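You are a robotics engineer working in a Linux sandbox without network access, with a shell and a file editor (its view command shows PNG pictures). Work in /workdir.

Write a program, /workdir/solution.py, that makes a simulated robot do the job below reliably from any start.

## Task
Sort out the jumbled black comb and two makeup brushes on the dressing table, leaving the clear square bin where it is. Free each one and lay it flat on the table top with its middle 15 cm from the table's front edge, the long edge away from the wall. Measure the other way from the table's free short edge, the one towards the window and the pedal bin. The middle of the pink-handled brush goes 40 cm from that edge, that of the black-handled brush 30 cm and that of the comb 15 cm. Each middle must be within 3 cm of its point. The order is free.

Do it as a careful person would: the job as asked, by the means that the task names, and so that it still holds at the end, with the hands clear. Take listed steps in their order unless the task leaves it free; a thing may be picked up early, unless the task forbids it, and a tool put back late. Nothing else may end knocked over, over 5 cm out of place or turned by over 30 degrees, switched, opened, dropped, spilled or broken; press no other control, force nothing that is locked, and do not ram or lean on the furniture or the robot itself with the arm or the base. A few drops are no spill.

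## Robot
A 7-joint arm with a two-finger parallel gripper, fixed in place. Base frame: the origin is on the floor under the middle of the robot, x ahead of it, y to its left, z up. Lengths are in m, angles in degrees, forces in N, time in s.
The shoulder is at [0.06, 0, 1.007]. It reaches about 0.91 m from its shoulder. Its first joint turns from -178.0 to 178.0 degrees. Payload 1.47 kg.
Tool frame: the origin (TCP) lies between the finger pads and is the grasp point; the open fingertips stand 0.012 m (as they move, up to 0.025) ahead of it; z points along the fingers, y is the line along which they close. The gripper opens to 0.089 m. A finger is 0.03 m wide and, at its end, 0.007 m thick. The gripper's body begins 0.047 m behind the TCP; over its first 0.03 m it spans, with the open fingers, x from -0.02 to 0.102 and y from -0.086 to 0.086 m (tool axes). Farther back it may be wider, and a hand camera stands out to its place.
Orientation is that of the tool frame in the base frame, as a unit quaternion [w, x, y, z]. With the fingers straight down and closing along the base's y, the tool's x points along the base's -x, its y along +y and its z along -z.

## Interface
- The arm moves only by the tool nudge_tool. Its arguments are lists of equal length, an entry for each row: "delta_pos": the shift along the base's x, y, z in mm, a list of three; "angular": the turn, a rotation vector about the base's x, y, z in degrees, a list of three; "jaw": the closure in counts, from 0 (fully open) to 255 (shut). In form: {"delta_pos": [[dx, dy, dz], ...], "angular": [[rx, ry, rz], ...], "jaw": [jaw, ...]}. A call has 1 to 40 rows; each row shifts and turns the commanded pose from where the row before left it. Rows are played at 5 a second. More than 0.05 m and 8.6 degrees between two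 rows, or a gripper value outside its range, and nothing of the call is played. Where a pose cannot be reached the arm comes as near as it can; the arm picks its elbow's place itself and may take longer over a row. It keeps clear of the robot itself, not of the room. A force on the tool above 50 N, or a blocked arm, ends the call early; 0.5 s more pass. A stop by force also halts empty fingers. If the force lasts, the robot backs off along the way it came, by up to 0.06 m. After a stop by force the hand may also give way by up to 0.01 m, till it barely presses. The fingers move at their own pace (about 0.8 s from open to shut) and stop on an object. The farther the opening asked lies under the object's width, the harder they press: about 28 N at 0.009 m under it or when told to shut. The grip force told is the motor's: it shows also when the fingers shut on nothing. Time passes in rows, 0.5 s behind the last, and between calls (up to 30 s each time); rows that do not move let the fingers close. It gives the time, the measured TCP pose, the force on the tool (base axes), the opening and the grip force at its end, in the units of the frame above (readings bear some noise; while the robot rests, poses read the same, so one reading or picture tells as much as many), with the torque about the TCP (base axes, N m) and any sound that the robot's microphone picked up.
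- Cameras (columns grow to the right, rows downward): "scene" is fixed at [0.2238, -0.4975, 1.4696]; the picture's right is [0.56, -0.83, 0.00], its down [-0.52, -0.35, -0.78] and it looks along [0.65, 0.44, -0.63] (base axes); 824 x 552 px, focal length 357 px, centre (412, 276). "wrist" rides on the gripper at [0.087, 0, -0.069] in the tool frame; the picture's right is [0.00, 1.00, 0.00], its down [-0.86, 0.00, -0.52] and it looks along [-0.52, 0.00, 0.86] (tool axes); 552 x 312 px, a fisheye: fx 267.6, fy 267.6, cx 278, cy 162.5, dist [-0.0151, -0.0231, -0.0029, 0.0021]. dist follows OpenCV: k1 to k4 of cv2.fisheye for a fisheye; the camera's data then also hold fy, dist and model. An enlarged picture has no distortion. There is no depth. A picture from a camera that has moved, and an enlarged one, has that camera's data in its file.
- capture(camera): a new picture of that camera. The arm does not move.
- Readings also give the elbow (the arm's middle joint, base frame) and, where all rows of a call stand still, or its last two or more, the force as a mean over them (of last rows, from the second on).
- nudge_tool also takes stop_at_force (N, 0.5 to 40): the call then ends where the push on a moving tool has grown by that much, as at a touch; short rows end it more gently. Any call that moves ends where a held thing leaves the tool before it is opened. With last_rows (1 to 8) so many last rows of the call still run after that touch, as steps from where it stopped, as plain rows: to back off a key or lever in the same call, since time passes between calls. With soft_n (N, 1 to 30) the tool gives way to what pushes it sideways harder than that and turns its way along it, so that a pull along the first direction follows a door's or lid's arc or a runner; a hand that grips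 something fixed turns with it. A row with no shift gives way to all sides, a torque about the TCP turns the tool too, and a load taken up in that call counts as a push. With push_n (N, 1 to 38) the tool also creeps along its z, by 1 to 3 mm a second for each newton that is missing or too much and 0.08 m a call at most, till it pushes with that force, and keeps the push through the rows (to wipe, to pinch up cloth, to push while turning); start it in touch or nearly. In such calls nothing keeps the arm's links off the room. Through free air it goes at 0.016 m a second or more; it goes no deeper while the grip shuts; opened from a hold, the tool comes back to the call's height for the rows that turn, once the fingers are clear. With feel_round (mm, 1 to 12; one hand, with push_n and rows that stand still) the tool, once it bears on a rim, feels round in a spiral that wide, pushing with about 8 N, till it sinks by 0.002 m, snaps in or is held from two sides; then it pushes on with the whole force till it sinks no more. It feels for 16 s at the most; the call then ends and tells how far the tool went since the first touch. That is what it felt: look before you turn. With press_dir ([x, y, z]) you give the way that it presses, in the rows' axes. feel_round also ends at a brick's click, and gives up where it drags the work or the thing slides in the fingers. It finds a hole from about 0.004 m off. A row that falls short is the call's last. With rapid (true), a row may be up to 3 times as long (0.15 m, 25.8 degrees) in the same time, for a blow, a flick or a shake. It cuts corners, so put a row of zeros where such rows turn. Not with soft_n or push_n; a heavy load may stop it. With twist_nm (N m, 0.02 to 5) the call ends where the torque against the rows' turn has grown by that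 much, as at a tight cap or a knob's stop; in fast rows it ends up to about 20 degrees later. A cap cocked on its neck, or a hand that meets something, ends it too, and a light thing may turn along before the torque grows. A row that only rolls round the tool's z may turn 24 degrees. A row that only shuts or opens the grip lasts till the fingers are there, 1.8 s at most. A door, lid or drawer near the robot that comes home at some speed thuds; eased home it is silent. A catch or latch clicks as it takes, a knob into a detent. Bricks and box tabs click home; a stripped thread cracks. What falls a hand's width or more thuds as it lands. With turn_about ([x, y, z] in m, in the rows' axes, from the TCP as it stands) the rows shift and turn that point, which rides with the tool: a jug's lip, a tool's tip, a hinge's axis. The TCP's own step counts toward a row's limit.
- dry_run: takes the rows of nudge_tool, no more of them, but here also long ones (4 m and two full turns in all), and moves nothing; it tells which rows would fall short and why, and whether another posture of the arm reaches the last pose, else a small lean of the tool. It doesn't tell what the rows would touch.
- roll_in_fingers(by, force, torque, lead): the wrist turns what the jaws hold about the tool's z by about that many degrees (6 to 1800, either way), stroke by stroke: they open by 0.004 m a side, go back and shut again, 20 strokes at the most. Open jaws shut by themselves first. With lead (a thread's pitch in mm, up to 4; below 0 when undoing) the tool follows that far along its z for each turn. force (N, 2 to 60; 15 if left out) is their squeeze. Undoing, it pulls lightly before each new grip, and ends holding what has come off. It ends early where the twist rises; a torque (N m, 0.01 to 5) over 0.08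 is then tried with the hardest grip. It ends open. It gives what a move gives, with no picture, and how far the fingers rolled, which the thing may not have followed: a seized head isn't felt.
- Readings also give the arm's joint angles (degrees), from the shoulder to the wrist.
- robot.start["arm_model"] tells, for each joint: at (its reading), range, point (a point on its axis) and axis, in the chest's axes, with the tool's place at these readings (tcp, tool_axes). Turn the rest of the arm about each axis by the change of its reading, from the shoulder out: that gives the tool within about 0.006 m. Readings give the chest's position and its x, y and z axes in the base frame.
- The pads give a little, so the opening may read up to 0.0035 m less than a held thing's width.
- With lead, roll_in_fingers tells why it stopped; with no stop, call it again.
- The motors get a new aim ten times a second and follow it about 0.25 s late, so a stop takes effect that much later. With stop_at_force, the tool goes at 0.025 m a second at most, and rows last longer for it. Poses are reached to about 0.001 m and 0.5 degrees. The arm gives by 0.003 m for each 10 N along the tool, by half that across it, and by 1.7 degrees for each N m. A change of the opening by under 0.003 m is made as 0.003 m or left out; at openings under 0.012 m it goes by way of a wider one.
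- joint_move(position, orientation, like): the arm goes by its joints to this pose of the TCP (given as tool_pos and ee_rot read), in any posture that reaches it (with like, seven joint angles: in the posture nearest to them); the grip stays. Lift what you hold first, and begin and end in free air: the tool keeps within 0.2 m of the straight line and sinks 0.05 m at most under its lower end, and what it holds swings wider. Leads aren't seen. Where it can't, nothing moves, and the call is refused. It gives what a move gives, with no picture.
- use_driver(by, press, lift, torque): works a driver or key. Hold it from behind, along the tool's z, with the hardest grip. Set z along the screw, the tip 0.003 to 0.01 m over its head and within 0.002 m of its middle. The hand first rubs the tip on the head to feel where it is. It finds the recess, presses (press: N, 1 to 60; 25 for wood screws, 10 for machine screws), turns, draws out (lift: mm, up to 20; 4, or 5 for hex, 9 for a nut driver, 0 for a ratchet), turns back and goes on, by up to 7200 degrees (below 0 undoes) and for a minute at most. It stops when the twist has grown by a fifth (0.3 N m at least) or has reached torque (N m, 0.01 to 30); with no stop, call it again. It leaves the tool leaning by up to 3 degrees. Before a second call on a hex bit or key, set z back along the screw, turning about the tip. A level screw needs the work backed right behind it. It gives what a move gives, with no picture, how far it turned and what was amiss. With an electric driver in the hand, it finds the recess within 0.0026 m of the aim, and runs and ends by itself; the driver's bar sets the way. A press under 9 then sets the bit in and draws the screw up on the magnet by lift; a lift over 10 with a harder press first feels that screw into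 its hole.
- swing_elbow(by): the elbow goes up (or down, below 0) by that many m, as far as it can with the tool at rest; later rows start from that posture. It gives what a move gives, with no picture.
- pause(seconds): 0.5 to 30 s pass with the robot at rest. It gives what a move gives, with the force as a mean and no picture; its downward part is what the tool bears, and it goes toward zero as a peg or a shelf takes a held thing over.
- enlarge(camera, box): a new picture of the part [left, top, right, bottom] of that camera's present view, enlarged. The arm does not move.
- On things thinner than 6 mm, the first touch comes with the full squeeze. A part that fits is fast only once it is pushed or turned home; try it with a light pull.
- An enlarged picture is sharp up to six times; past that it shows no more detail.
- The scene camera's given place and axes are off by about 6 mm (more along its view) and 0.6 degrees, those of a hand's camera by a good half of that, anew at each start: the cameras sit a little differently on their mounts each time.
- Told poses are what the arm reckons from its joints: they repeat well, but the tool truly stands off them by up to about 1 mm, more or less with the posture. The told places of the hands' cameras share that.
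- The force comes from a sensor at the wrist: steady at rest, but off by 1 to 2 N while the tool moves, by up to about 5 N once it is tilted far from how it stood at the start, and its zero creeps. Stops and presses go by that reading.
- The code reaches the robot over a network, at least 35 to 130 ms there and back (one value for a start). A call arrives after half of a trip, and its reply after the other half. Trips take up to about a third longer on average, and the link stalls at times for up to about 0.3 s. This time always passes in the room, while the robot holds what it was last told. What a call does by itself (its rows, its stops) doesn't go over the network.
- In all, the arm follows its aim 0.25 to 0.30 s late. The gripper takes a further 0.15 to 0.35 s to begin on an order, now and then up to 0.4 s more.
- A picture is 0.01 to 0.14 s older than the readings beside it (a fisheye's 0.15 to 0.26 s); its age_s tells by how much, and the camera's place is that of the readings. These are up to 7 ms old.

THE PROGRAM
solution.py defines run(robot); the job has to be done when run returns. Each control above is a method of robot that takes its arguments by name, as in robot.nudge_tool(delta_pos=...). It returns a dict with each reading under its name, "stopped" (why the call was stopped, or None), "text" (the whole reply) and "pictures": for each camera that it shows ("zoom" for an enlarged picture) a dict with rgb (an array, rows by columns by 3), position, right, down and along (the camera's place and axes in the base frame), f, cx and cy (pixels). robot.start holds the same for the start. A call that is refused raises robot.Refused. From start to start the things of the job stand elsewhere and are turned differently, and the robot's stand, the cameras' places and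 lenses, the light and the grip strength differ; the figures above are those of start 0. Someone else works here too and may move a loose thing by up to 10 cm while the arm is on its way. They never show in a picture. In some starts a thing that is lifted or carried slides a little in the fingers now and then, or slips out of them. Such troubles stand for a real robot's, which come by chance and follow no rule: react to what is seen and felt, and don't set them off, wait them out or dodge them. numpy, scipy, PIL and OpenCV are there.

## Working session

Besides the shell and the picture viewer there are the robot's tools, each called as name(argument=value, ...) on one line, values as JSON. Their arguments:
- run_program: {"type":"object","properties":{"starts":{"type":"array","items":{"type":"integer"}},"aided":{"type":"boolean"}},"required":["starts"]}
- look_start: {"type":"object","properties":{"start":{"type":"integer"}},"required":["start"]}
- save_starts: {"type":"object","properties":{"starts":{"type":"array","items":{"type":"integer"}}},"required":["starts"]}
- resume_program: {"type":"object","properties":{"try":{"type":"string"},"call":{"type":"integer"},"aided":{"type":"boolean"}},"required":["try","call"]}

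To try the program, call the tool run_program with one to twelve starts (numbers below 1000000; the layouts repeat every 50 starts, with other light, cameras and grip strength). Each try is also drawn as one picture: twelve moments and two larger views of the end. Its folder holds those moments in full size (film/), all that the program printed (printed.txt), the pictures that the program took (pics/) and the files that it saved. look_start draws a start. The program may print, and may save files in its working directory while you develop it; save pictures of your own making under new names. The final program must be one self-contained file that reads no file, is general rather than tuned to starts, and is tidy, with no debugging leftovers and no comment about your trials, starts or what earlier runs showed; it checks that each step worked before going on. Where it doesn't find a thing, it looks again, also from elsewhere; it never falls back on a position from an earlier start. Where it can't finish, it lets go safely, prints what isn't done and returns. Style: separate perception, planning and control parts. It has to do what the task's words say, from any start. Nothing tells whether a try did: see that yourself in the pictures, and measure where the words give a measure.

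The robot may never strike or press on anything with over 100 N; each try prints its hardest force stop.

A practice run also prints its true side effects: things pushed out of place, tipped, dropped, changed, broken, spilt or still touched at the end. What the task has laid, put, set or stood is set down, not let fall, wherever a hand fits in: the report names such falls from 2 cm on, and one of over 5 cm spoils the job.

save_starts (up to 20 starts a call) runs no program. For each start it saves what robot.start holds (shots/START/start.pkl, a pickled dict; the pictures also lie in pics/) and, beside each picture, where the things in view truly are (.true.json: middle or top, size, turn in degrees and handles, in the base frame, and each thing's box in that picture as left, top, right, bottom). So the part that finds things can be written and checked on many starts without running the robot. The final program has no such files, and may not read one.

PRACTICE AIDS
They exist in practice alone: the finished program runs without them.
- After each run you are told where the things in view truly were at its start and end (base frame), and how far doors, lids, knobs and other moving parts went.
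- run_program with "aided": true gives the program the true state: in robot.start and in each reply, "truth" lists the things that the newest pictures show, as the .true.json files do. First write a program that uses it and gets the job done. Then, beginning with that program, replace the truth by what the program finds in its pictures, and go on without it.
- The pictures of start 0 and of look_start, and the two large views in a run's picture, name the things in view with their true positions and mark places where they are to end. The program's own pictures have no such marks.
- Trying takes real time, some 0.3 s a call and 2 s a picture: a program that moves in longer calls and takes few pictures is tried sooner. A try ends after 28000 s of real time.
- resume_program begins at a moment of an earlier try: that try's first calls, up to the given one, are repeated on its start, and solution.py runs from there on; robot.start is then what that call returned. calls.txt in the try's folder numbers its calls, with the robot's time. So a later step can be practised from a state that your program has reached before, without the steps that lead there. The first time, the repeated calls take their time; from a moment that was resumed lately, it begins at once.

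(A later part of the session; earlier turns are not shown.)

run_program(starts=[30,31,32,33,34,35,36,37,38,39,40,41])

```text
start 30: the program ran to its end; ended at 203 s after 122 calls; force stops 0; side effects: none; picture: runs/020_start30/film.png
truly, at the start (base frame, m): comb middle [0.304, 0.586, 0.816], turned 35.0 degrees; makeup brush middle [0.292, 0.591, 0.792], turned -89.0 degrees; makeup brush middle [0.298, 0.593, 0.779], turned 0.0 degrees; square bin middle [0.297, 0.593, 0.787], turned -45.0 degrees
truly, at the end (base frame, m): comb middle [0.67, 0.202, 0.762], turned 45.0 degrees; dressing table top [0.431, 0.771, 0.76], turned -45.0 degrees; makeup brush middle [0.498, 0.383, 0.775], turned -134.0 degrees; makeup brush middle [0.567, 0.31, 0.776], turned 46.0 degrees; beauty fridge door middle [0.869, 0.517, 0.902], turned to 0.0 degrees (shut 0.0, open 115.0)
truly, parts that move: beauty fridge door turns from 0 (shut) to 115 (open) degrees: 0 at the start, 0 to 0 on the way, 0 at the end
The comb and both brushes lie at their places.

start 31: the program ran to its end; ended at 205 s after 124 calls; force stops 0; side effects: none; picture: runs/020_start31/film.png
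truly, at the start (base frame, m): comb middle [0.863, 0.04, 0.816], turned -10.0 degrees; dressing table top [0.9, 0.19, 0.76], turned -90.0 degrees; makeup brush middle [0.858, 0.052, 0.792], turned -134.0 degrees; makeup brush middle [0.863, 0.05, 0.779], turned -45.0 degrees
truly, at the end (base frame, m): comb middle [0.671, -0.379, 0.762], turned 1.0 degrees; dressing table top [0.9, 0.19, 0.76], turned -90.0 degrees; makeup brush middle [0.67, -0.127, 0.775], turned -178.0 degrees; makeup brush middle [0.67, -0.23, 0.776], turned 0.0 degrees; beauty fridge door middle [1.03, -0.299, 0.902], turned to 0.0 degrees (shut 0.0, open 115.0); square bin middle [0.863, 0.05, 0.787], turned -90.0 degrees
truly, parts that move: kitchen scale tare button slides from 0 (shut) to 2 (open) mm: -0 at the start, -0 to -0 on the way, -0 at the end; beauty fridge door turns from 0 (shut) to 115 (open) degrees: 0 at the start, 0 to 0 on the way, 0 at the end; upper table drawer slides from 0 (shut) to 460 (open) mm: 0 at the start, 0 to 0 on the way, 0 at the end
The comb and both brushes lie at their places.

start 32: the program ran to its end; ended at 221 s after 131 calls; force stops 0; side effects: none; picture: runs/020_start32/film.png
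truly, at the start (base frame, m): comb middle [0.423, 0.539, 0.816], turned 35.0 degrees; dressing table top [0.502, 0.771, 0.76], turned -45.0 degrees; makeup brush middle [0.41, 0.544, 0.792], turned -89.0 degrees; makeup brush middle [0.416, 0.546, 0.779], turned 0.0 degrees; square bin middle [0.416, 0.546, 0.787], turned -45.0 degrees
truly, at the end (base frame, m): comb middle [0.745, 0.204, 0.762], turned 44.0 degrees; dressing table top [0.502, 0.771, 0.76], turned -45.0 degrees; makeup brush middle [0.567, 0.384, 0.775], turned -134.0 degrees; makeup brush middle [0.637, 0.309, 0.776], turned 45.0 degrees; beauty fridge door middle [0.94, 0.517, 0.902], turned to 0.0 degrees (shut 0.0, open 115.0); beauty fridge switch middle [1.018, 0.518, 1.041], slid to 0.012 (shut 0.0, open 0.012); square bin middle [0.416, 0.545, 0.787], turned -45.0 degrees
truly, parts that move: kitchen scale tare button slides from 0 (shut) to 2 (open) mm: -0 at the start, -0 to -0 on the way, -0 at the end; beauty fridge door turns from 0 (shut) to 115 (open) degrees: 0 at the start, 0 to 0 on the way, 0 at the end; beauty fridge switch slides from 0 (shut) to 12 (open) mm: 12 at the start, 12 to 12 on the way, 12 at the end
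The comb and both brushes lie at their places.

start 33: the program ran to its end; ended at 216 s after 122 calls; force stops 0; side effects: none; picture: runs/020_start33/film.png
truly, at the start (base frame, m): comb middle [0.383, 0.369, 0.816], turned 35.0 degrees; dressing table top [0.502, 0.7, 0.76], turned -45.0 degrees; makeup brush middle [0.371, 0.374, 0.792], turned -89.0 degrees; makeup brush middle [0.376, 0.376, 0.779], turned 0.0 degrees; square bin middle [0.376, 0.376, 0.787], turned -45.0 degrees
truly, at the end (base frame, m): comb middle [0.742, 0.136, 0.762], turned 45.0 degrees; dressing table top [0.502, 0.7, 0.76], turned -45.0 degrees; makeup brush middle [0.565, 0.316, 0.775], turned -133.0 degrees; makeup brush middle [0.637, 0.242, 0.776], turned 45.0 degrees; beauty fridge door middle [0.94, 0.446, 0.902], turned to 0.0 degrees (shut 0.0, open 115.0); square bin middle [0.376, 0.376, 0.787], turned -45.0 degrees; beauty fridge switch middle [1.018, 0.447, 1.041], slid to 0.012 (shut 0.0, open 0.012)
truly, parts that move: upper table drawer slides from 0 (shut) to 460 (open) mm: 0 at the start, 0 to 0 on the way, 0 at the end; beauty fridge door turns from 0 (shut) to 115 (open) degrees: 0 at the start, 0 to 0 on the way, 0 at the end; beauty fridge switch slides from 0 (shut) to 12 (open) mm: 12 at the start, 12 to 12 on the way, 12 at the end
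The comb and both brushes lie at their places.

start 34: the program ran to its end; ended at 205 s after 123 calls; force stops 0; side effects: none; picture: runs/020_start34/film.png
truly, at the start (base frame, m): comb middle [0.309, 0.511, 0.816], turned 35.0 degrees; dressing table top [0.396, 0.736, 0.76], turned -45.0 degrees; makeup brush middle [0.297, 0.516, 0.792], turned -89.0 degrees; makeup brush middle [0.303, 0.518, 0.779], turned 0.0 degrees; square bin middle [0.302, 0.518, 0.787], turned -45.0 degrees
truly, at the end (base frame, m): comb middle [0.639, 0.171, 0.762], turned 45.0 degrees; dressing table top [0.396, 0.736, 0.76], turned -45.0 degrees; makeup brush middle [0.461, 0.353, 0.774], turned -134.0 degrees; makeup brush middle [0.536, 0.277, 0.776], turned 45.0 degrees; beauty fridge door middle [0.834, 0.482, 0.902], turned to 0.0 degrees (shut 0.0, open 115.0); square bin middle [0.302, 0.517, 0.787], turned -45.0 degrees
truly, parts that move: kitchen scale tare button slides from 0 (shut) to 2 (open) mm: -0 at the start, -0 to -0 on the way, -0 at the end; beauty fridge door turns from 0 (shut) to 115 (open) degrees: 0 at the start, 0 to 0 on the way, 0 at the end
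The comb and both brushes lie at their places.

start 35: the program ran to its end; ended at 241 s after 146 calls; force stops 0; side effects: none; picture: runs/020_start35/film.png
truly, at the start (base frame, m): comb middle [0.531, 0.588, 0.816], turned 35.0 degrees; dressing table top [0.467, 0.735, 0.76], turned -45.0 degrees; makeup brush middle [0.518, 0.593, 0.792], turned -89.0 degrees; makeup brush middle [0.524, 0.595, 0.779], turned 0.0 degrees; square bin middle [0.524, 0.595, 0.787], turned -45.0 degrees
truly, at the end (base frame, m): comb middle [0.711, 0.167, 0.762], turned 46.0 degrees; dressing table top [0.467, 0.735, 0.76], turned -45.0 degrees; makeup brush middle [0.533, 0.347, 0.775], turned -134.0 degrees; makeup brush middle [0.606, 0.269, 0.77], turned 49.0 degrees; beauty fridge door middle [0.905, 0.481, 0.902], turned to 0.0 degrees (shut 0.0, open 115.0); square bin middle [0.524, 0.599, 0.787], turned -45.0 degrees
truly, parts that move: kitchen scale tare button slides from 0 (shut) to 2 (open) mm: -0 at the start, -0 to -0 on the way, -0 at the end; beauty fridge door turns from 0 (shut) to 115 (open) degrees: 0 at the start, 0 to 0 on the way, 0 at the end; cleanser bottle pump slides from 0 (shut) to 12 (open) mm: -0 at the start, -0 to -0 on the way, -0 at the end; upper table drawer slides from 0 (shut) to 460 (open) mm: 0 at the start, 0 to 0 on the way, 0 at the end
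The black-handled brush slipped out of the fingers; looking for it.
The comb and both brushes lie at their places.

start 36: the program ran to its end; ended at 201 s after 122 calls; force stops 0; side effects: none; picture: runs/020_start36/film.png
truly, at the start (base frame, m): comb middle [0.382, 0.579, 0.816], turned 35.0 degrees; dressing table top [0.502, 0.771, 0.76], turned -45.0 degrees; makeup brush middle [0.37, 0.584, 0.792], turned -89.0 degrees; makeup brush middle [0.375, 0.586, 0.779], turned 0.0 degrees; square bin middle [0.375, 0.586, 0.787], turned -45.0 degrees
truly, at the end (base frame, m): comb middle [0.741, 0.206, 0.762], turned 45.0 degrees; dressing table top [0.502, 0.771, 0.76], turned -45.0 degrees; makeup brush middle [0.566, 0.384, 0.775], turned -133.0 degrees; makeup brush middle [0.636, 0.311, 0.776], turned 46.0 degrees; beauty fridge door middle [0.94, 0.517, 0.902], turned to 0.0 degrees (shut 0.0, open 115.0)
truly, parts that move: kitchen scale tare button slides from 0 (shut) to 2 (open) mm: -0 at the start, -0 to -0 on the way, -0 at the end; upper table drawer slides from 0 (shut) to 460 (open) mm: 0 at the start, 0 to 0 on the way, 0 at the end; beauty fridge door turns from 0 (shut) to 115 (open) degrees: 0 at the start, 0 to 0 on the way, 0 at the end
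The comb and both brushes lie at their places.

start 37: the program ran to its end; ended at 213 s after 122 calls; force stops 0; side effects: none; picture: runs/020_start37/film.png
truly, at the start (base frame, m): comb middle [0.357, 0.414, 0.816], turned 35.0 degrees; dressing table top [0.466, 0.736, 0.76], turned -45.0 degrees; makeup brush middle [0.344, 0.419, 0.792], turned -89.0 degrees; makeup brush middle [0.35, 0.421, 0.779], turned 0.0 degrees; square bin middle [0.35, 0.421, 0.787], turned -45.0 degrees
truly, at the end (base frame, m): comb middle [0.707, 0.172, 0.762], turned 45.0 degrees; dressing table top [0.466, 0.736, 0.76], turned -45.0 degrees; makeup brush middle [0.529, 0.35, 0.775], turned -133.0 degrees; makeup brush middle [0.602, 0.278, 0.776], turned 45.0 degrees; beauty fridge door middle [0.904, 0.482, 0.902], turned to 0.0 degrees (shut 0.0, open 115.0); square bin middle [0.35, 0.42, 0.787], turned -45.0 degrees
truly, parts that move: beauty fridge door turns from 0 (shut) to 115 (open) degrees: 0 at the start, 0 to 0 on the way, 0 at the end
The comb and both brushes lie at their places.

start 38: the program ran to its end; ended at 213 s after 122 calls; force stops 0; side effects: none; picture: runs/020_start38/film.png
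truly, at the start (base frame, m): comb middle [0.351, 0.408, 0.816], turned 35.0 degrees; dressing table top [0.466, 0.736, 0.76], turned -45.0 degrees; makeup brush middle [0.339, 0.413, 0.792], turned -89.0 degrees; makeup brush middle [0.344, 0.415, 0.779], turned 0.0 degrees; square bin middle [0.344, 0.415, 0.787], turned -45.0 degrees
truly, at the end (base frame, m): comb middle [0.709, 0.171, 0.762], turned 45.0 degrees; dressing table top [0.466, 0.736, 0.76], turned -45.0 degrees; makeup brush middle [0.533, 0.348, 0.775], turned -133.0 degrees; makeup brush middle [0.602, 0.276, 0.776], turned 45.0 degrees; beauty fridge door middle [0.904, 0.482, 0.902], turned to 0.0 degrees (shut 0.0, open 115.0); square bin middle [0.344, 0.415, 0.787], turned -45.0 degrees
truly, parts that move: upper table drawer slides from 0 (shut) to 460 (open) mm: 0 at the start, 0 to 0 on the way, 0 at the end; beauty fridge door turns from 0 (shut) to 115 (open) degrees: 0 at the start, 0 to 0 on the way, 0 at the end
The comb and both brushes lie at their places.

start 39: the program ran to its end; ended at 208 s after 122 calls; force stops 0; side effects: none; picture: runs/020_start39/film.png
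truly, at the start (base frame, m): comb middle [0.442, 0.499, 0.816], turned 35.0 degrees; dressing table top [0.466, 0.736, 0.76], turned -45.0 degrees; makeup brush middle [0.43, 0.504, 0.792], turned -89.0 degrees; makeup brush middle [0.435, 0.506, 0.779], turned 0.0 degrees; square bin middle [0.435, 0.506, 0.787], turned -45.0 degrees
truly, at the end (base frame, m): comb middle [0.706, 0.171, 0.762], turned 45.0 degrees; dressing table top [0.466, 0.736, 0.76], turned -45.0 degrees; makeup brush middle [0.53, 0.35, 0.775], turned -133.0 degrees; makeup brush middle [0.603, 0.279, 0.776], turned 45.0 degrees; beauty fridge door middle [0.904, 0.482, 0.902], turned to 0.0 degrees (shut 0.0, open 115.0); square bin middle [0.435, 0.506, 0.787], turned -45.0 degrees
truly, parts that move: kitchen scale tare button slides from 0 (shut) to 2 (open) mm: -0 at the start, -0 to -0 on the way, -0 at the end; beauty fridge door turns from 0 (shut) to 115 (open) degrees: 0 at the start, 0 to 0 on the way, 0 at the end
The comb and both brushes lie at their places.

start 40: the program ran to its end; ended at 195 s after 122 calls; force stops 0; side effects: none; picture: runs/020_start40/film.png
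truly, at the start (base frame, m): comb middle [0.331, 0.489, 0.816], turned 35.0 degrees; dressing table top [0.431, 0.7, 0.76], turned -45.0 degrees; makeup brush middle [0.318, 0.494, 0.792], turned -89.0 degrees; makeup brush middle [0.324, 0.496, 0.779], turned 0.0 degrees; square bin middle [0.324, 0.497, 0.787], turned -45.0 degrees
truly, at the end (base frame, m): comb middle [0.676, 0.133, 0.762], turned 45.0 degrees; dressing table top [0.431, 0.7, 0.76], turned -45.0 degrees; makeup brush middle [0.499, 0.314, 0.775], turned -134.0 degrees; makeup brush middle [0.569, 0.239, 0.776], turned 47.0 degrees; beauty fridge door middle [0.869, 0.446, 0.902], turned to 0.0 degrees (shut 0.0, open 115.0)
truly, parts that move: kitchen scale tare button slides from 0 (shut) to 2 (open) mm: -0 at the start, -0 to -0 on the way, -0 at the end; beauty fridge door turns from 0 (shut) to 115 (open) degrees: 0 at the start, 0 to 0 on the way, 0 at the end
The comb and both brushes lie at their places.

start 41: the program ran to its end; ended at 217 s after 122 calls; force stops 0; side effects: none; picture: runs/020_start41/film.png
truly, at the start (base frame, m): comb middle [0.26, 0.56, 0.816], turned 35.0 degrees; dressing table top [0.431, 0.7, 0.76], turned -45.0 degrees; makeup brush middle [0.247, 0.565, 0.792], turned -89.0 degrees; makeup brush middle [0.253, 0.567, 0.779], turned 0.0 degrees
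truly, at the end (base frame, m): comb middle [0.672, 0.134, 0.762], turned 45.0 degrees; dressing table top [0.431, 0.7, 0.76], turned -45.0 degrees; makeup brush middle [0.494, 0.313, 0.775], turned -133.0 degrees; makeup brush middle [0.565, 0.241, 0.776], turned 45.0 degrees; beauty fridge door middle [0.869, 0.446, 0.902], turned to 0.0 degrees (shut 0.0, open 115.0); beauty fridge switch middle [0.947, 0.447, 1.041], slid to 0.012 (shut 0.0, open 0.012)
truly, parts that move: kitchen scale tare button slides from 0 (shut) to 2 (open) mm: -0 at the start, -0 to -0 on the way, -0 at the end; beauty fridge door turns from 0 (shut) to 115 (open) degrees: 0 at the start, 0 to 0 on the way, 0 at the end; beauty fridge switch slides from 0 (shut) to 12 (open) mm: 12 at the start, 12 to 12 on the way, 12 at the end
The comb and both brushes lie at their places.
```

run_program(starts=[42,43,44,45,46,47,48])

```text
start 42: the program ran to its end; ended at 210 s after 122 calls; force stops 0; side effects: none; picture: runs/021_start42/film.png
truly, at the start (base frame, m): comb middle [0.485, 0.542, 0.816], turned 35.0 degrees; dressing table top [0.466, 0.736, 0.76], turned -45.0 degrees; makeup brush middle [0.472, 0.547, 0.792], turned -89.0 degrees; makeup brush middle [0.478, 0.549, 0.779], turned 0.0 degrees; square bin middle [0.478, 0.549, 0.787], turned -45.0 degrees; lip balm stick cap middle [0.318, 0.827, 0.816], turned -25.0 degrees; lip balm stick cap middle [0.268, 0.849, 0.816], turned -45.0 degrees; lip balm stick middle [0.318, 0.827, 0.792], turned -25.0 degrees; lip balm stick middle [0.268, 0.849, 0.792], turned -45.0 degrees
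truly, at the end (base frame, m): comb middle [0.709, 0.17, 0.762], turned 45.0 degrees; dressing table top [0.466, 0.736, 0.76], turned -45.0 degrees; makeup brush middle [0.532, 0.348, 0.775], turned -133.0 degrees; makeup brush middle [0.601, 0.275, 0.776], turned 46.0 degrees; beauty fridge door middle [0.904, 0.482, 0.902], turned to 0.0 degrees (shut 0.0, open 115.0); square bin middle [0.478, 0.549, 0.787], turned -45.0 degrees; beauty fridge switch middle [0.983, 0.483, 1.041], slid to 0.012 (shut 0.0, open 0.012)
truly, parts that move: kitchen scale tare button slides from 0 (shut) to 2 (open) mm: -0 at the start, -0 to -0 on the way, -0 at the end; beauty fridge door turns from 0 (shut) to 115 (open) degrees: 0 at the start, 0 to 0 on the way, 0 at the end; upper table drawer slides from 0 (shut) to 460 (open) mm: 0 at the start, 0 to 0 on the way, 0 at the end; beauty fridge switch slides from 0 (shut) to 12 (open) mm: 12 at the start, 12 to 12 on the way, 12 at the end
The comb and both brushes lie at their places.

start 43: the program ran to its end; ended at 282 s after 170 calls; force stops 0; side effects: none; picture: runs/021_start43/film.png
truly, at the start (base frame, m): comb middle [0.319, 0.642, 0.816], turned 35.0 degrees; dressing table top [0.502, 0.771, 0.76], turned -45.0 degrees; makeup brush middle [0.307, 0.647, 0.792], turned -89.0 degrees; makeup brush middle [0.312, 0.649, 0.779], turned 0.0 degrees
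truly, at the end (base frame, m): comb middle [0.748, 0.202, 0.762], turned 45.0 degrees; dressing table top [0.502, 0.771, 0.76], turned -45.0 degrees; makeup brush middle [0.569, 0.384, 0.775], turned -133.0 degrees; makeup brush middle [0.644, 0.306, 0.772], turned 49.0 degrees; beauty fridge door middle [0.94, 0.517, 0.902], turned to 0.0 degrees (shut 0.0, open 115.0); beauty fridge switch middle [1.018, 0.518, 1.041], slid to 0.012 (shut 0.0, open 0.012)
truly, parts that move: kitchen scale tare button slides from 0 (shut) to 2 (open) mm: -0 at the start, -0 to -0 on the way, -0 at the end; beauty fridge door turns from 0 (shut) to 115 (open) degrees: 0 at the start, 0 to 0 on the way, 0 at the end; beauty fridge switch slides from 0 (shut) to 12 (open) mm: 12 at the start, 12 to 12 on the way, 12 at the end
The black-handled brush slipped out of the fingers; looking for it.
The black-handled brush slipped out of the fingers; looking for it.
The comb and both brushes lie at their places.

start 44: the program ran to its end; ended at 201 s after 123 calls; force stops 0; side effects: none; picture: runs/021_start44/film.png
truly, at the start (base frame, m): comb middle [0.312, 0.44, 0.816], turned 35.0 degrees; dressing table top [0.431, 0.771, 0.76], turned -45.0 degrees; makeup brush middle [0.3, 0.445, 0.792], turned -89.0 degrees; makeup brush middle [0.305, 0.447, 0.779], turned 0.0 degrees
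truly, at the end (base frame, m): comb middle [0.675, 0.206, 0.762], turned 45.0 degrees; dressing table top [0.431, 0.771, 0.76], turned -45.0 degrees; makeup brush middle [0.497, 0.385, 0.775], turned -133.0 degrees; makeup brush middle [0.571, 0.314, 0.776], turned 45.0 degrees; beauty fridge door middle [0.869, 0.517, 0.902], turned to 0.0 degrees (shut 0.0, open 115.0); square bin middle [0.305, 0.45, 0.787], turned -45.0 degrees; beauty fridge switch middle [0.947, 0.518, 1.041], slid to 0.012 (shut 0.0, open 0.012)
truly, parts that move: beauty fridge door turns from 0 (shut) to 115 (open) degrees: 0 at the start, 0 to 0 on the way, 0 at the end; beauty fridge switch slides from 0 (shut) to 12 (open) mm: 12 at the start, 12 to 12 on the way, 12 at the end; kitchen scale tare button slides from 0 (shut) to 2 (open) mm: -0 at the start, -0 to -0 on the way, -0 at the end
The comb and both brushes lie at their places.

start 45: the program ran to its end; ended at 203 s after 122 calls; force stops 0; side effects: none; picture: runs/021_start45/film.png
truly, at the start (base frame, m): comb middle [0.334, 0.39, 0.816], turned 35.0 degrees; dressing table top [0.431, 0.7, 0.76], turned -45.0 degrees; makeup brush middle [0.321, 0.395, 0.792], turned -89.0 degrees; makeup brush middle [0.327, 0.397, 0.779], turned 0.0 degrees; square bin middle [0.327, 0.398, 0.787], turned -45.0 degrees
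truly, at the end (base frame, m): comb middle [0.672, 0.132, 0.762], turned 44.0 degrees; dressing table top [0.431, 0.7, 0.76], turned -45.0 degrees; makeup brush middle [0.499, 0.313, 0.775], turned -134.0 degrees; makeup brush middle [0.569, 0.239, 0.776], turned 45.0 degrees; beauty fridge door middle [0.869, 0.446, 0.902], turned to 0.0 degrees (shut 0.0, open 115.0); square bin middle [0.327, 0.398, 0.787], turned -45.0 degrees; beauty fridge switch middle [0.947, 0.447, 1.041], slid to 0.012 (shut 0.0, open 0.012)
truly, parts that move: upper table drawer slides from 0 (shut) to 460 (open) mm: 0 at the start, 0 to 0 on the way, 0 at the end; beauty fridge door turns from 0 (shut) to 115 (open) degrees: 0 at the start, 0 to 0 on the way, 0 at the end; beauty fridge switch slides from 0 (shut) to 12 (open) mm: 12 at the start, 12 to 12 on the way, 12 at the end
The comb and both brushes lie at their places.

start 46: the program ran to its end; ended at 207 s after 123 calls; force stops 0; side effects: none; picture: runs/021_start46/film.png
truly, at the start (base frame, m): comb middle [0.334, 0.557, 0.816], turned 35.0 degrees; dressing table top [0.502, 0.7, 0.76], turned -45.0 degrees; makeup brush middle [0.322, 0.562, 0.792], turned -89.0 degrees; makeup brush middle [0.327, 0.564, 0.779], turned 0.0 degrees; square bin middle [0.327, 0.564, 0.787], turned -45.0 degrees
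truly, at the end (base frame, m): comb middle [0.743, 0.13, 0.762], turned 45.0 degrees; dressing table top [0.502, 0.7, 0.76], turned -45.0 degrees; makeup brush middle [0.57, 0.311, 0.775], turned -133.0 degrees; makeup brush middle [0.639, 0.237, 0.776], turned 46.0 degrees; beauty fridge door middle [0.94, 0.446, 0.902], turned to 0.0 degrees (shut 0.0, open 115.0)
truly, parts that move: beauty fridge door turns from 0 (shut) to 115 (open) degrees: 0 at the start, 0 to 0 on the way, 0 at the end
The comb and both brushes lie at their places.

start 47: the program ran to its end; ended at 213 s after 122 calls; force stops 0; side effects: none; picture: runs/021_start47/film.png
truly, at the start (base frame, m): comb middle [0.472, 0.529, 0.816], turned 35.0 degrees; dressing table top [0.466, 0.736, 0.76], turned -45.0 degrees; makeup brush middle [0.46, 0.534, 0.792], turned -89.0 degrees; makeup brush middle [0.465, 0.536, 0.779], turned 0.0 degrees
truly, at the end (base frame, m): comb middle [0.707, 0.171, 0.762], turned 45.0 degrees; dressing table top [0.466, 0.736, 0.76], turned -45.0 degrees; makeup brush middle [0.528, 0.35, 0.775], turned -133.0 degrees; makeup brush middle [0.601, 0.277, 0.776], turned 45.0 degrees; beauty fridge door middle [0.904, 0.482, 0.902], turned to 0.0 degrees (shut 0.0, open 115.0); square bin middle [0.465, 0.536, 0.787], turned -45.0 degrees
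truly, parts that move: kitchen scale tare button slides from 0 (shut) to 2 (open) mm: -0 at the start, -0 to -0 on the way, -0 at the end; beauty fridge door turns from 0 (shut) to 115 (open) degrees: 0 at the start, 0 to 0 on the way, 0 at the end; upper table drawer slides from 0 (shut) to 460 (open) mm: 0 at the start, 0 to 0 on the way, 0 at the end
The comb and both brushes lie at their places.

start 48: the program ran to its end; ended at 272 s after 160 calls; force stops 0; side effects: none; picture: runs/021_start48/film.png
truly, at the start (base frame, m): comb middle [0.336, 0.393, 0.816], turned 35.0 degrees; makeup brush middle [0.324, 0.398, 0.792], turned -89.0 degrees; makeup brush middle [0.329, 0.4, 0.779], turned 0.0 degrees
truly, at the end (base frame, m): comb middle [0.672, 0.137, 0.762], turned 45.0 degrees; dressing table top [0.431, 0.7, 0.76], turned -45.0 degrees; makeup brush middle [0.499, 0.311, 0.773], turned 49.0 degrees; makeup brush middle [0.57, 0.244, 0.776], turned 45.0 degrees; beauty fridge door middle [0.869, 0.446, 0.902], turned to 0.0 degrees (shut 0.0, open 115.0); square bin middle [0.329, 0.4, 0.787], turned -45.0 degrees
truly, parts that move: beauty fridge door turns from 0 (shut) to 115 (open) degrees: 0 at the start, 0 to 0 on the way, 0 at the end
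The comb and both brushes lie at their places.
```

View /workdir/runs/020_start35/film.png

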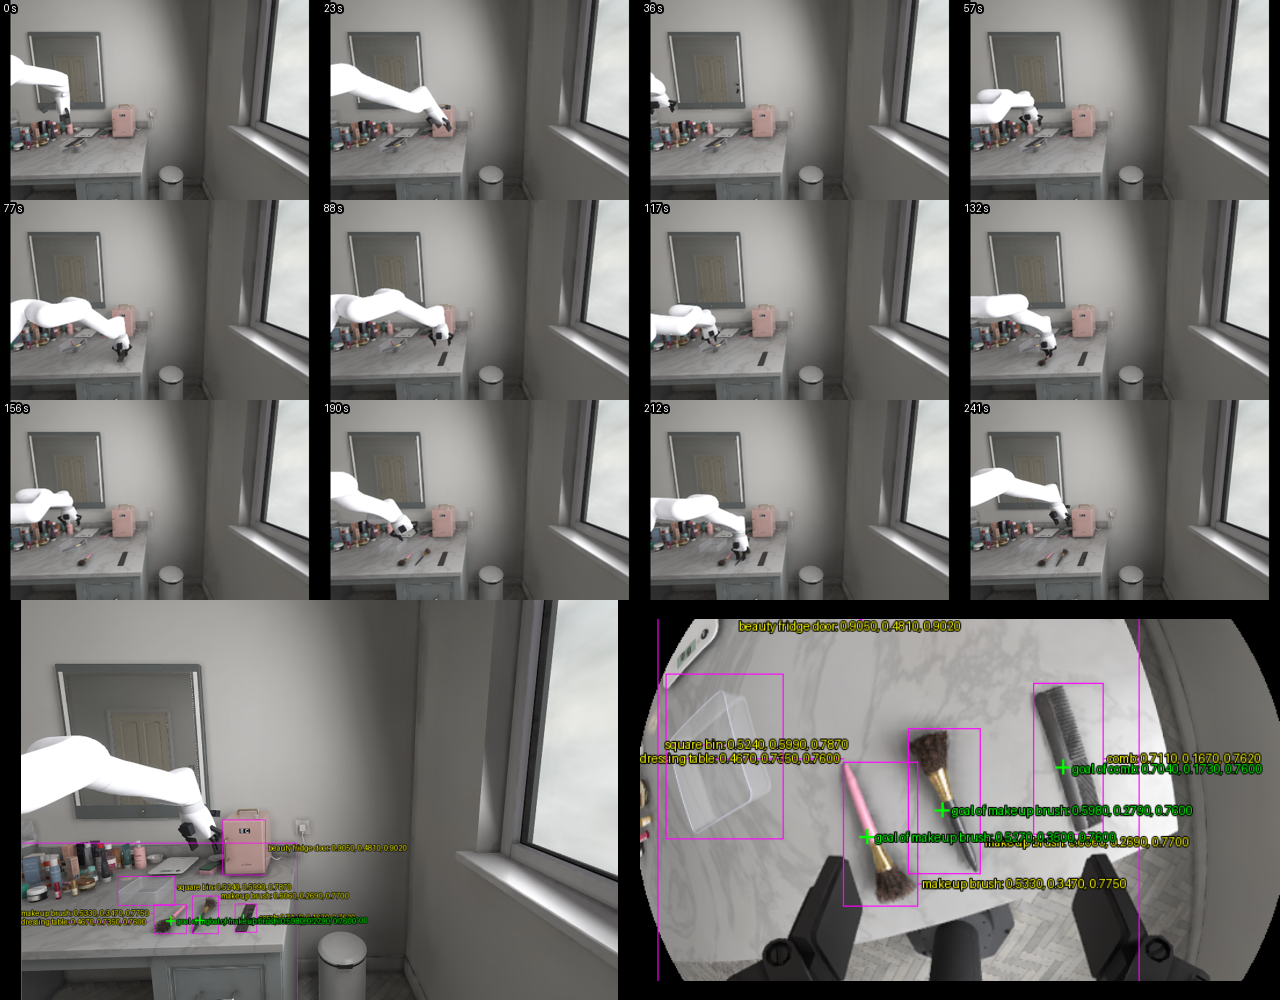

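```bash
cd /workdir && python3 - <<'EOF'
import numpy as np
D={30:((.431,.771),(.67,.202),(.498,.383),(.567,.31)),32:((.502,.771),(.745,.204),(.567,.384),(.637,.309)),33:((.502,.7),(.742,.136),(.565,.316),(.637,.242)),
34:((.396,.736),(.639,.171),(.461,.353),(.536,.277)),35:((.467,.735),(.711,.167),(.533,.347),(.606,.269)),36:((.502,.771),(.741,.206),(.566,.384),(.636,.311)),
37:((.466,.736),(.707,.172),(.529,.35),(.602,.278)),38:((.466,.736),(.709,.171),(.533,.348),(.602,.276)),39:((.466,.736),(.706,.171),(.53,.35),(.603,.279)),
40:((.431,.7),(.676,.133),(.499,.314),(.569,.239)),41:((.431,.7),(.672,.134),(.494,.313),(.565,.241)),42:((.466,.736),(.709,.17),(.532,.348),(.601,.275)),
43:((.502,.771),(.748,.202),(.569,.384),(.644,.306)),44:((.431,.771),(.675,.206),(.497,.385),(.571,.314)),45:((.431,.7),(.672,.132),(.499,.313),(.569,.239)),
46:((.502,.7),(.743,.13),(.57,.311),(.639,.237)),47:((.466,.736),(.707,.171),(.528,.35),(.601,.277)),48:((.431,.7),(.672,.137),(.499,.311),(.57,.244))}
G=np.array([(.237,-.562),(.060,-.385),(.131,-.456)])
E={k:np.linalg.norm(np.array(v[1:])-v[0]-G,axis=1)*1e3 for k,v in D.items()}
E[31]=np.linalg.norm(np.array([(.671,-.379),(.67,-.127),(.67,-.23)])-[(.67,-.375),(.67,-.125),(.67,-.225)],axis=1)*1e3
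print({k:round(v.max()) for k,v in sorted(E.items())})
EOF
md5sum solution.py runs/021_start48/solution.py runs/020_start30/solution.py; sed -n '62,135p' runs/021_start48/calls.txt | cut -c1-170; echo; grep -c . runs/020_start32/calls.txt; sed -n '1,45p' runs/020_start32/calls.txt | cut -c1-100
```

```text
{30: 8, 31: 5, 32: 8, 33: 4, 34: 9, 35: 13, 36: 5, 37: 5, 38: 8, 39: 6, 40: 9, 41: 6, 42: 7, 43: 14, 44: 9, 45: 9, 46: 9, 47: 5, 48: 9}
73f44fb3f72ed4ba9daf76b278b635ea  solution.py
73f44fb3f72ed4ba9daf76b278b635ea  runs/021_start48/solution.py
73f44fb3f72ed4ba9daf76b278b635ea  runs/020_start30/solution.py
62 96.2 s pause
63 96.3 s enlarge
64 97.7 s joint_move
65 98.8 s pause
66 98.9 s enlarge
67 111.1 s dry_run
68 112.5 s nudge_tool
69 114.3 s nudge_tool
70 115.5 s pause
71 115.5 s capture
72 118.7 s nudge_tool
73 121.5 s nudge_tool
74 122.9 s nudge_tool
75 126.5 s nudge_tool
76 129.7 s nudge_tool
77 131.5 s nudge_tool
78 133.9 s nudge_tool
79 135.5 s nudge_tool
80 136.9 s nudge_tool
81 138.7 s nudge_tool
82 139.8 s pause
83 139.8 s capture
84 141.5 s nudge_tool
85 142.7 s nudge_tool
86 144.7 s joint_move
87 145.8 s pause
88 145.8 s enlarge
89 148.2 s joint_move
90 149.3 s pause
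91 149.4 s enlarge
92 151.0 s joint_move
93 152.1 s pause
94 152.2 s enlarge
95 162.2 s dry_run
96 163.8 s nudge_tool
97 166.3 s nudge_tool
98 167.5 s pause
99 167.5 s capture
100 171.3 s nudge_tool
101 173.9 s nudge_tool
102 175.3 s nudge_tool
103 178.9 s nudge_tool
104 182.9 s nudge_tool
105 184.5 s nudge_tool
106 186.5 s nudge_tool
107 188.5 s nudge_tool
108 190.2 s nudge_tool
109 191.8 s nudge_tool
110 193.6 s nudge_tool
111 194.7 s pause
112 194.8 s capture
113 196.4 s nudge_tool
114 197.8 s nudge_tool
115 199.5 s joint_move
116 200.6 s pause
117 200.7 s enlarge
118 202.5 s joint_move
119 203.7 s pause
120 203.7 s enlarge
121 205.1 s joint_move
122 206.2 s pause
123 206.3 s enlarge
124 213.7 s joint_move
125 214.8 s pause
126 214.8 s enlarge
127 217.1 s joint_move
128 218.3 s pause
129 218.3 s enlarge
130 219.8 s joint_move
131 220.9 s pause
132 221.0 s enlarge
133 227.8 s dry_run
134 229.4 s nudge_tool
135 232.8 s nudge_tool

131
1 1.0 s nudge_tool
2 4.6 s joint_move
3 5.8 s pause
4 5.8 s capture
5 7.4 s joint_move
6 8.5 s pause
7 8.6 s capture
8 10.8 s joint_move
9 12.0 s pause
10 12.0 s capture
11 13.6 s joint_move
12 14.7 s pause
13 14.8 s capture
14 22.9 s joint_move
15 24.1 s pause
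16 24.1 s capture
17 25.4 s joint_move
18 26.5 s pause
19 26.6 s capture
20 28.9 s nudge_tool
21 30.9 s joint_move
22 32.1 s pause
23 32.1 s capture
24 33.4 s joint_move
25 34.5 s pause
26 34.6 s capture
27 35.9 s joint_move
28 37.1 s pause
29 37.2 s capture
30 42.3 s joint_move
31 43.4 s pause
32 43.5 s enlarge
33 46.4 s joint_move
34 47.5 s pause
35 47.6 s enlarge
36 49.1 s joint_move
37 50.2 s pause
38 50.3 s enlarge
39 57.9 s dry_run
40 59.3 s nudge_tool
41 60.9 s nudge_tool
42 62.1 s pause
43 62.1 s capture
44 64.6 s nudge_tool
45 67.2 s nudge_tool
```

View /workdir/runs/021_start48/film.png

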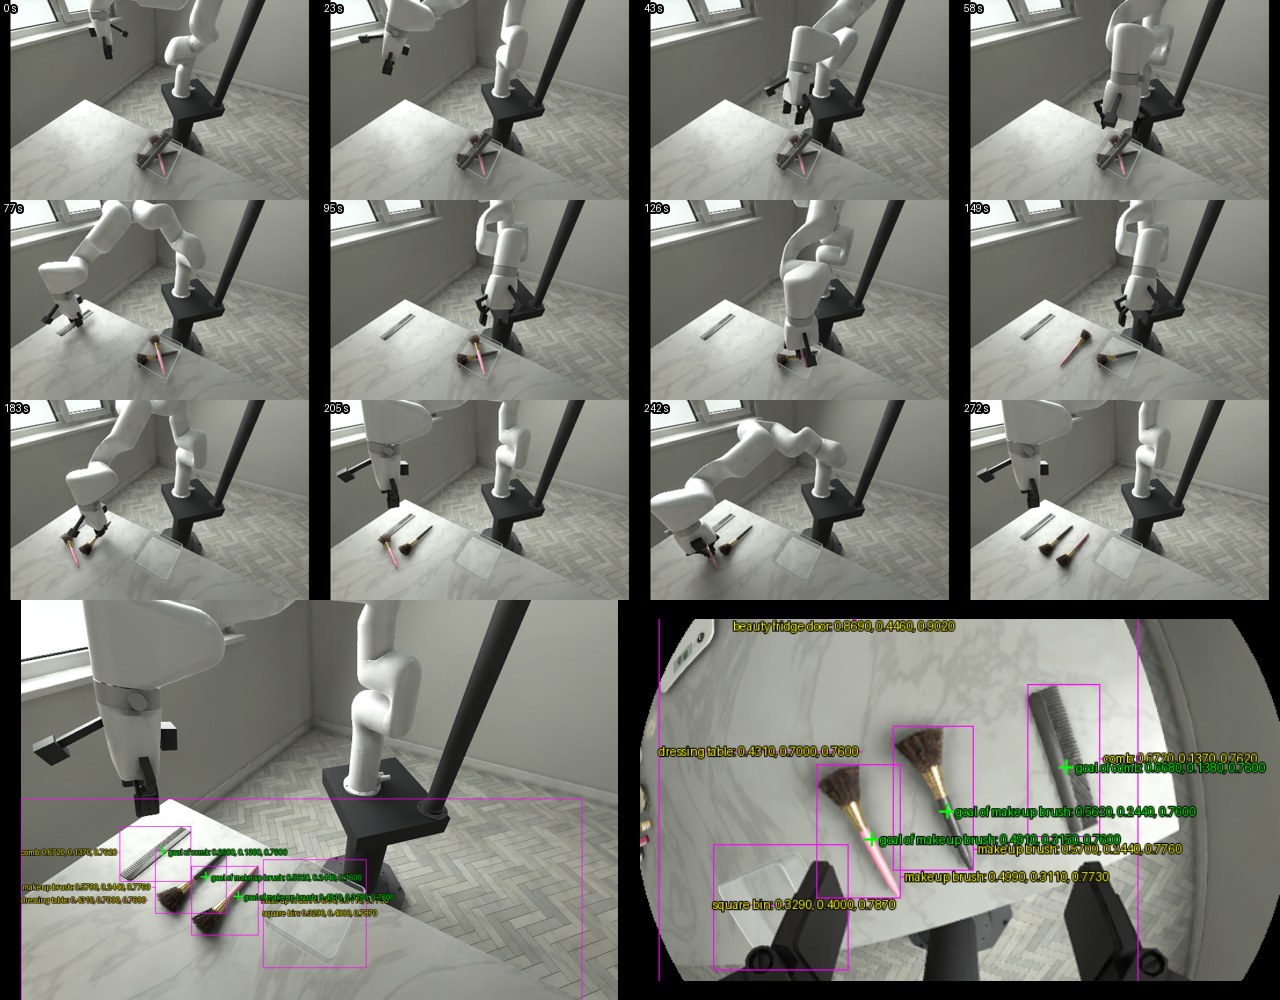

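```bash
cd /workdir && ls runs/021_start48/film runs/021_start48/pics | tr '\n' ' '; cp solution.py dev/final_v1.py; python3 - <<'EOF'
import glob,cv2,numpy as np
F=sorted(glob.glob('runs/021_start48/film/*.png')+glob.glob('runs/021_start48/film/*.jpg'));P=[p for p in sorted(glob.glob('runs/021_start48/pics/*')) if 'wrist' in p and not p.endswith('json')]
print(F[7:10],P)
ims=[cv2.imread(f) for f in F[7:9]];h,w=ims[0].shape[:2]
top=np.hstack([cv2.resize(i[h//3:,:w*2//3],(690,460)) for i in ims])
bot=np.hstack([cv2.resize(cv2.imread(p),(690,390)) for p in P[-4:-2]])
cv2.imwrite('dev/s48.png',np.vstack([top,bot]))
EOF
```

```text
runs/021_start48/film: 00_0s.png 01_23s.png 02_43s.png 03_58s.png 04_77s.png 05_95s.png 06_126s.png 07_149s.png 08_183s.png 09_205s.png 10_242s.png 11_272s.png  runs/021_start48/pics: 000_scene.json 000_scene.png 000_wrist.json 000_wrist.png 005_wrist.json 005_wrist.png 008_wrist.json 008_wrist.png 012_wrist.json 012_wrist.png 015_wrist.json 015_wrist.png 019_wrist.json 019_wrist.png 022_wrist.json 022_wrist.png 027_wrist.json 027_wrist.png 030_wrist.json 030_wrist.png 034_wrist.json 034_wrist.png 038_zoom.json 038_zoom.png 041_zoom.json 041_zoom.png 045_zoom.json 045_zoom.png 051_wrist.json 051_wrist.png 067_wrist.json 067_wrist.png 073_zoom.json 073_zoom.png 077_zoom.json 077_zoom.png 080_zoom.json 080_zoom.png 086_wrist.json 086_wrist.png 101_wrist.json 101_wrist.png 107_zoom.json 107_zoom.png 111_zoom.json 111_zoom.png 114_zoom.json 114_zoom.png 120_wrist.json 120_wrist.png 136_wrist.json 136_wrist.png 141_zoom.json 141_zoom.png 144_zoom.json 144_zoom.png 148_zoom.json 148_zoom.png 151_zoom.json 151_zoom.png 155_zoom.json 155_zoom.png 158_zoom.json 158_zoom.png 164_wrist.json 164_wrist.png 178_wrist.json 178_wrist.png 183_zoom.json 183_zoom.png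 186_zoom.json 186_zoom.png 190_zoom.json 190_zoom.png ['runs/021_start48/film/07_149s.png', 'runs/021_start48/film/08_183s.png', 'runs/021_start48/film/09_205s.png'] ['runs/021_start48/pics/000_wrist.png', 'runs/021_start48/pics/005_wrist.png', 'runs/021_start48/pics/008_wrist.png', 'runs/021_start48/pics/012_wrist.png', 'runs/021_start48/pics/015_wrist.png', 'runs/021_start48/pics/019_wrist.png', 'runs/021_start48/pics/022_wrist.png', 'runs/021_start48/pics/027_wrist.png', 'runs/021_start48/pics/030_wrist.png', 'runs/021_start48/pics/034_wrist.png', 'runs/021_start48/pics/051_wrist.png', 'runs/021_start48/pics/067_wrist.png', 'runs/021_start48/pics/086_wrist.png', 'runs/021_start48/pics/101_wrist.png', 'runs/021_start48/pics/120_wrist.png', 'runs/021_start48/pics/136_wrist.png', 'runs/021_start48/pics/164_wrist.png', 'runs/021_start48/pics/178_wrist.png']
```

View /workdir/dev/s48.png

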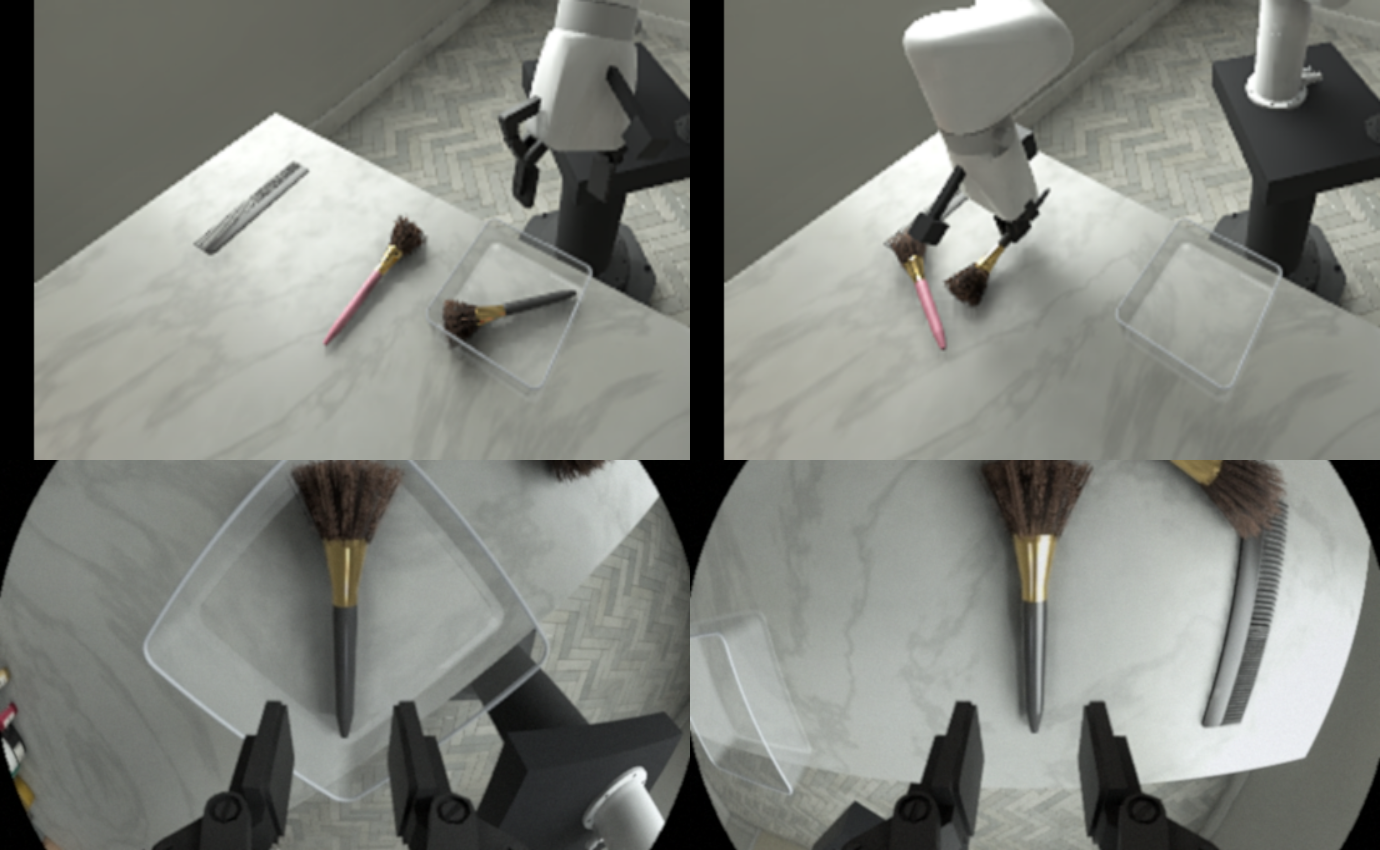

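```bash
cd /workdir && cat > solution.py <<'EOF'
import cv2, numpy as np
def run(robot):
    print(robot.start["text"][:700])
    a=robot.enlarge(camera="scene",box=[80,240,520,552])["pictures"]["zoom"]["rgb"]
    b=robot.capture(camera="wrist")["pictures"]["wrist"]["rgb"]
    cv2.imwrite("both.png",np.hstack([cv2.resize(np.asarray(a),(660,468)),cv2.resize(np.asarray(b),(828,468))])[...,::-1])
EOF
```

```text
(no output)
```

resume_program(try="021_start48", call=103)

```text
start 48: the program ran to its end; ended at 179 s after 2 calls; force stops 0; side effects: makeup brush is still touched; picture: runs/022_start48/film.png
truly, at the start (base frame, m): comb middle [0.336, 0.393, 0.816], turned 35.0 degrees; makeup brush middle [0.324, 0.398, 0.792], turned -89.0 degrees; makeup brush middle [0.329, 0.4, 0.779], turned 0.0 degrees
truly, at the end (base frame, m): comb middle [0.672, 0.137, 0.762], turned 45.0 degrees; makeup brush middle [0.496, 0.316, 0.775], turned -133.0 degrees; makeup brush middle [0.33, 0.402, 0.849], turned 0.0 degrees; square bin middle [0.329, 0.4, 0.787], turned -45.0 degrees; lip balm stick middle [0.283, 0.792, 0.792], turned -25.0 degrees; lip balm stick middle [0.233, 0.813, 0.792], turned -45.0 degrees
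truly, parts that move: upper table drawer slides from 0 (shut) to 460 (open) mm: 0 at the start, 0 to 0 on the way, 0 at the end; beauty fridge door turns from 0 (shut) to 115 (open) degrees: 0 at the start, 0 to 0 on the way, 0 at the end; kitchen scale tare button slides from 0 (shut) to 2 (open) mm: -0 at the start, -0 to -0 on the way, -0 at the end
clock: 178.9
tool_pos: [0.3133, 0.4023, 0.8603]
ee_rot: [0.002, 1.0, 0.0, 0.031]
force: [-0.4, -0.1, 0.0]
ft_torque: [0.02, -0.04, -0.01]
width: 0.0141
grasp_force: 24.0
joint angles: [53.3, 8.2, 5.7, 126.3, -5.6, 44.0, 62.9]
elbow: [0.1121, 0.0779, 1.289]
joints allow a turn about the tool's z of: [110.0, -240.0]
chest position: [0.0001, 0.0001, 1.007]
chest axes: [[1.0, 0.0, 0.0], [0.0, 1.0, 0.0], [0.0, 0.0, 1.0]]
```

resume_program(try="021_start48", call=104)

```text
start 48: the program ran to its end; ended at 183 s after 2 calls; force stops 0; side effects: makeup brush is still touched; makeup brush doesn't lie flat; picture: runs/023_start48/film.png
truly, at the start (base frame, m): comb middle [0.336, 0.393, 0.816], turned 35.0 degrees; makeup brush middle [0.324, 0.398, 0.792], turned -89.0 degrees; makeup brush middle [0.329, 0.4, 0.779], turned 0.0 degrees
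truly, at the end (base frame, m): comb middle [0.672, 0.137, 0.762], turned 45.0 degrees; makeup brush middle [0.676, 0.28, 0.773], turned -60.0 degrees; makeup brush middle [0.57, 0.245, 0.79], turned 46.0 degrees; square bin middle [0.329, 0.4, 0.787], turned -45.0 degrees
clock: 182.9
tool_pos: [0.5562, 0.2313, 0.8073]
ee_rot: [-0.014, 0.924, 0.382, 0.029]
force: [-0.1, -0.4, 1.0]
ft_torque: [0.12, -0.08, -0.01]
width: 0.0141
grasp_force: 24.8
joint angles: [25.8, 24.7, -1.2, 113.1, 3.1, 38.9, -22.6]
elbow: [0.2141, 0.0729, 1.251]
joints allow a turn about the tool's z of: [230.0, -190.0]
chest position: [0.0001, 0.0001, 1.007]
chest axes: [[1.0, 0.0, 0.0], [0.0, 1.0, 0.0], [0.0, 0.0, 1.0]]
```

```bash
cd /workdir && cp dev/final_v1.py solution.py && python3 -c "
import glob,cv2,numpy as np
F=sorted(glob.glob('runs/*/both.png'));print(F);cv2.imwrite('dev/s48b.png',np.vstack([cv2.imread(f) for f in F]))"
```

```text
['runs/022_start48/both.png', 'runs/023_start48/both.png']
```

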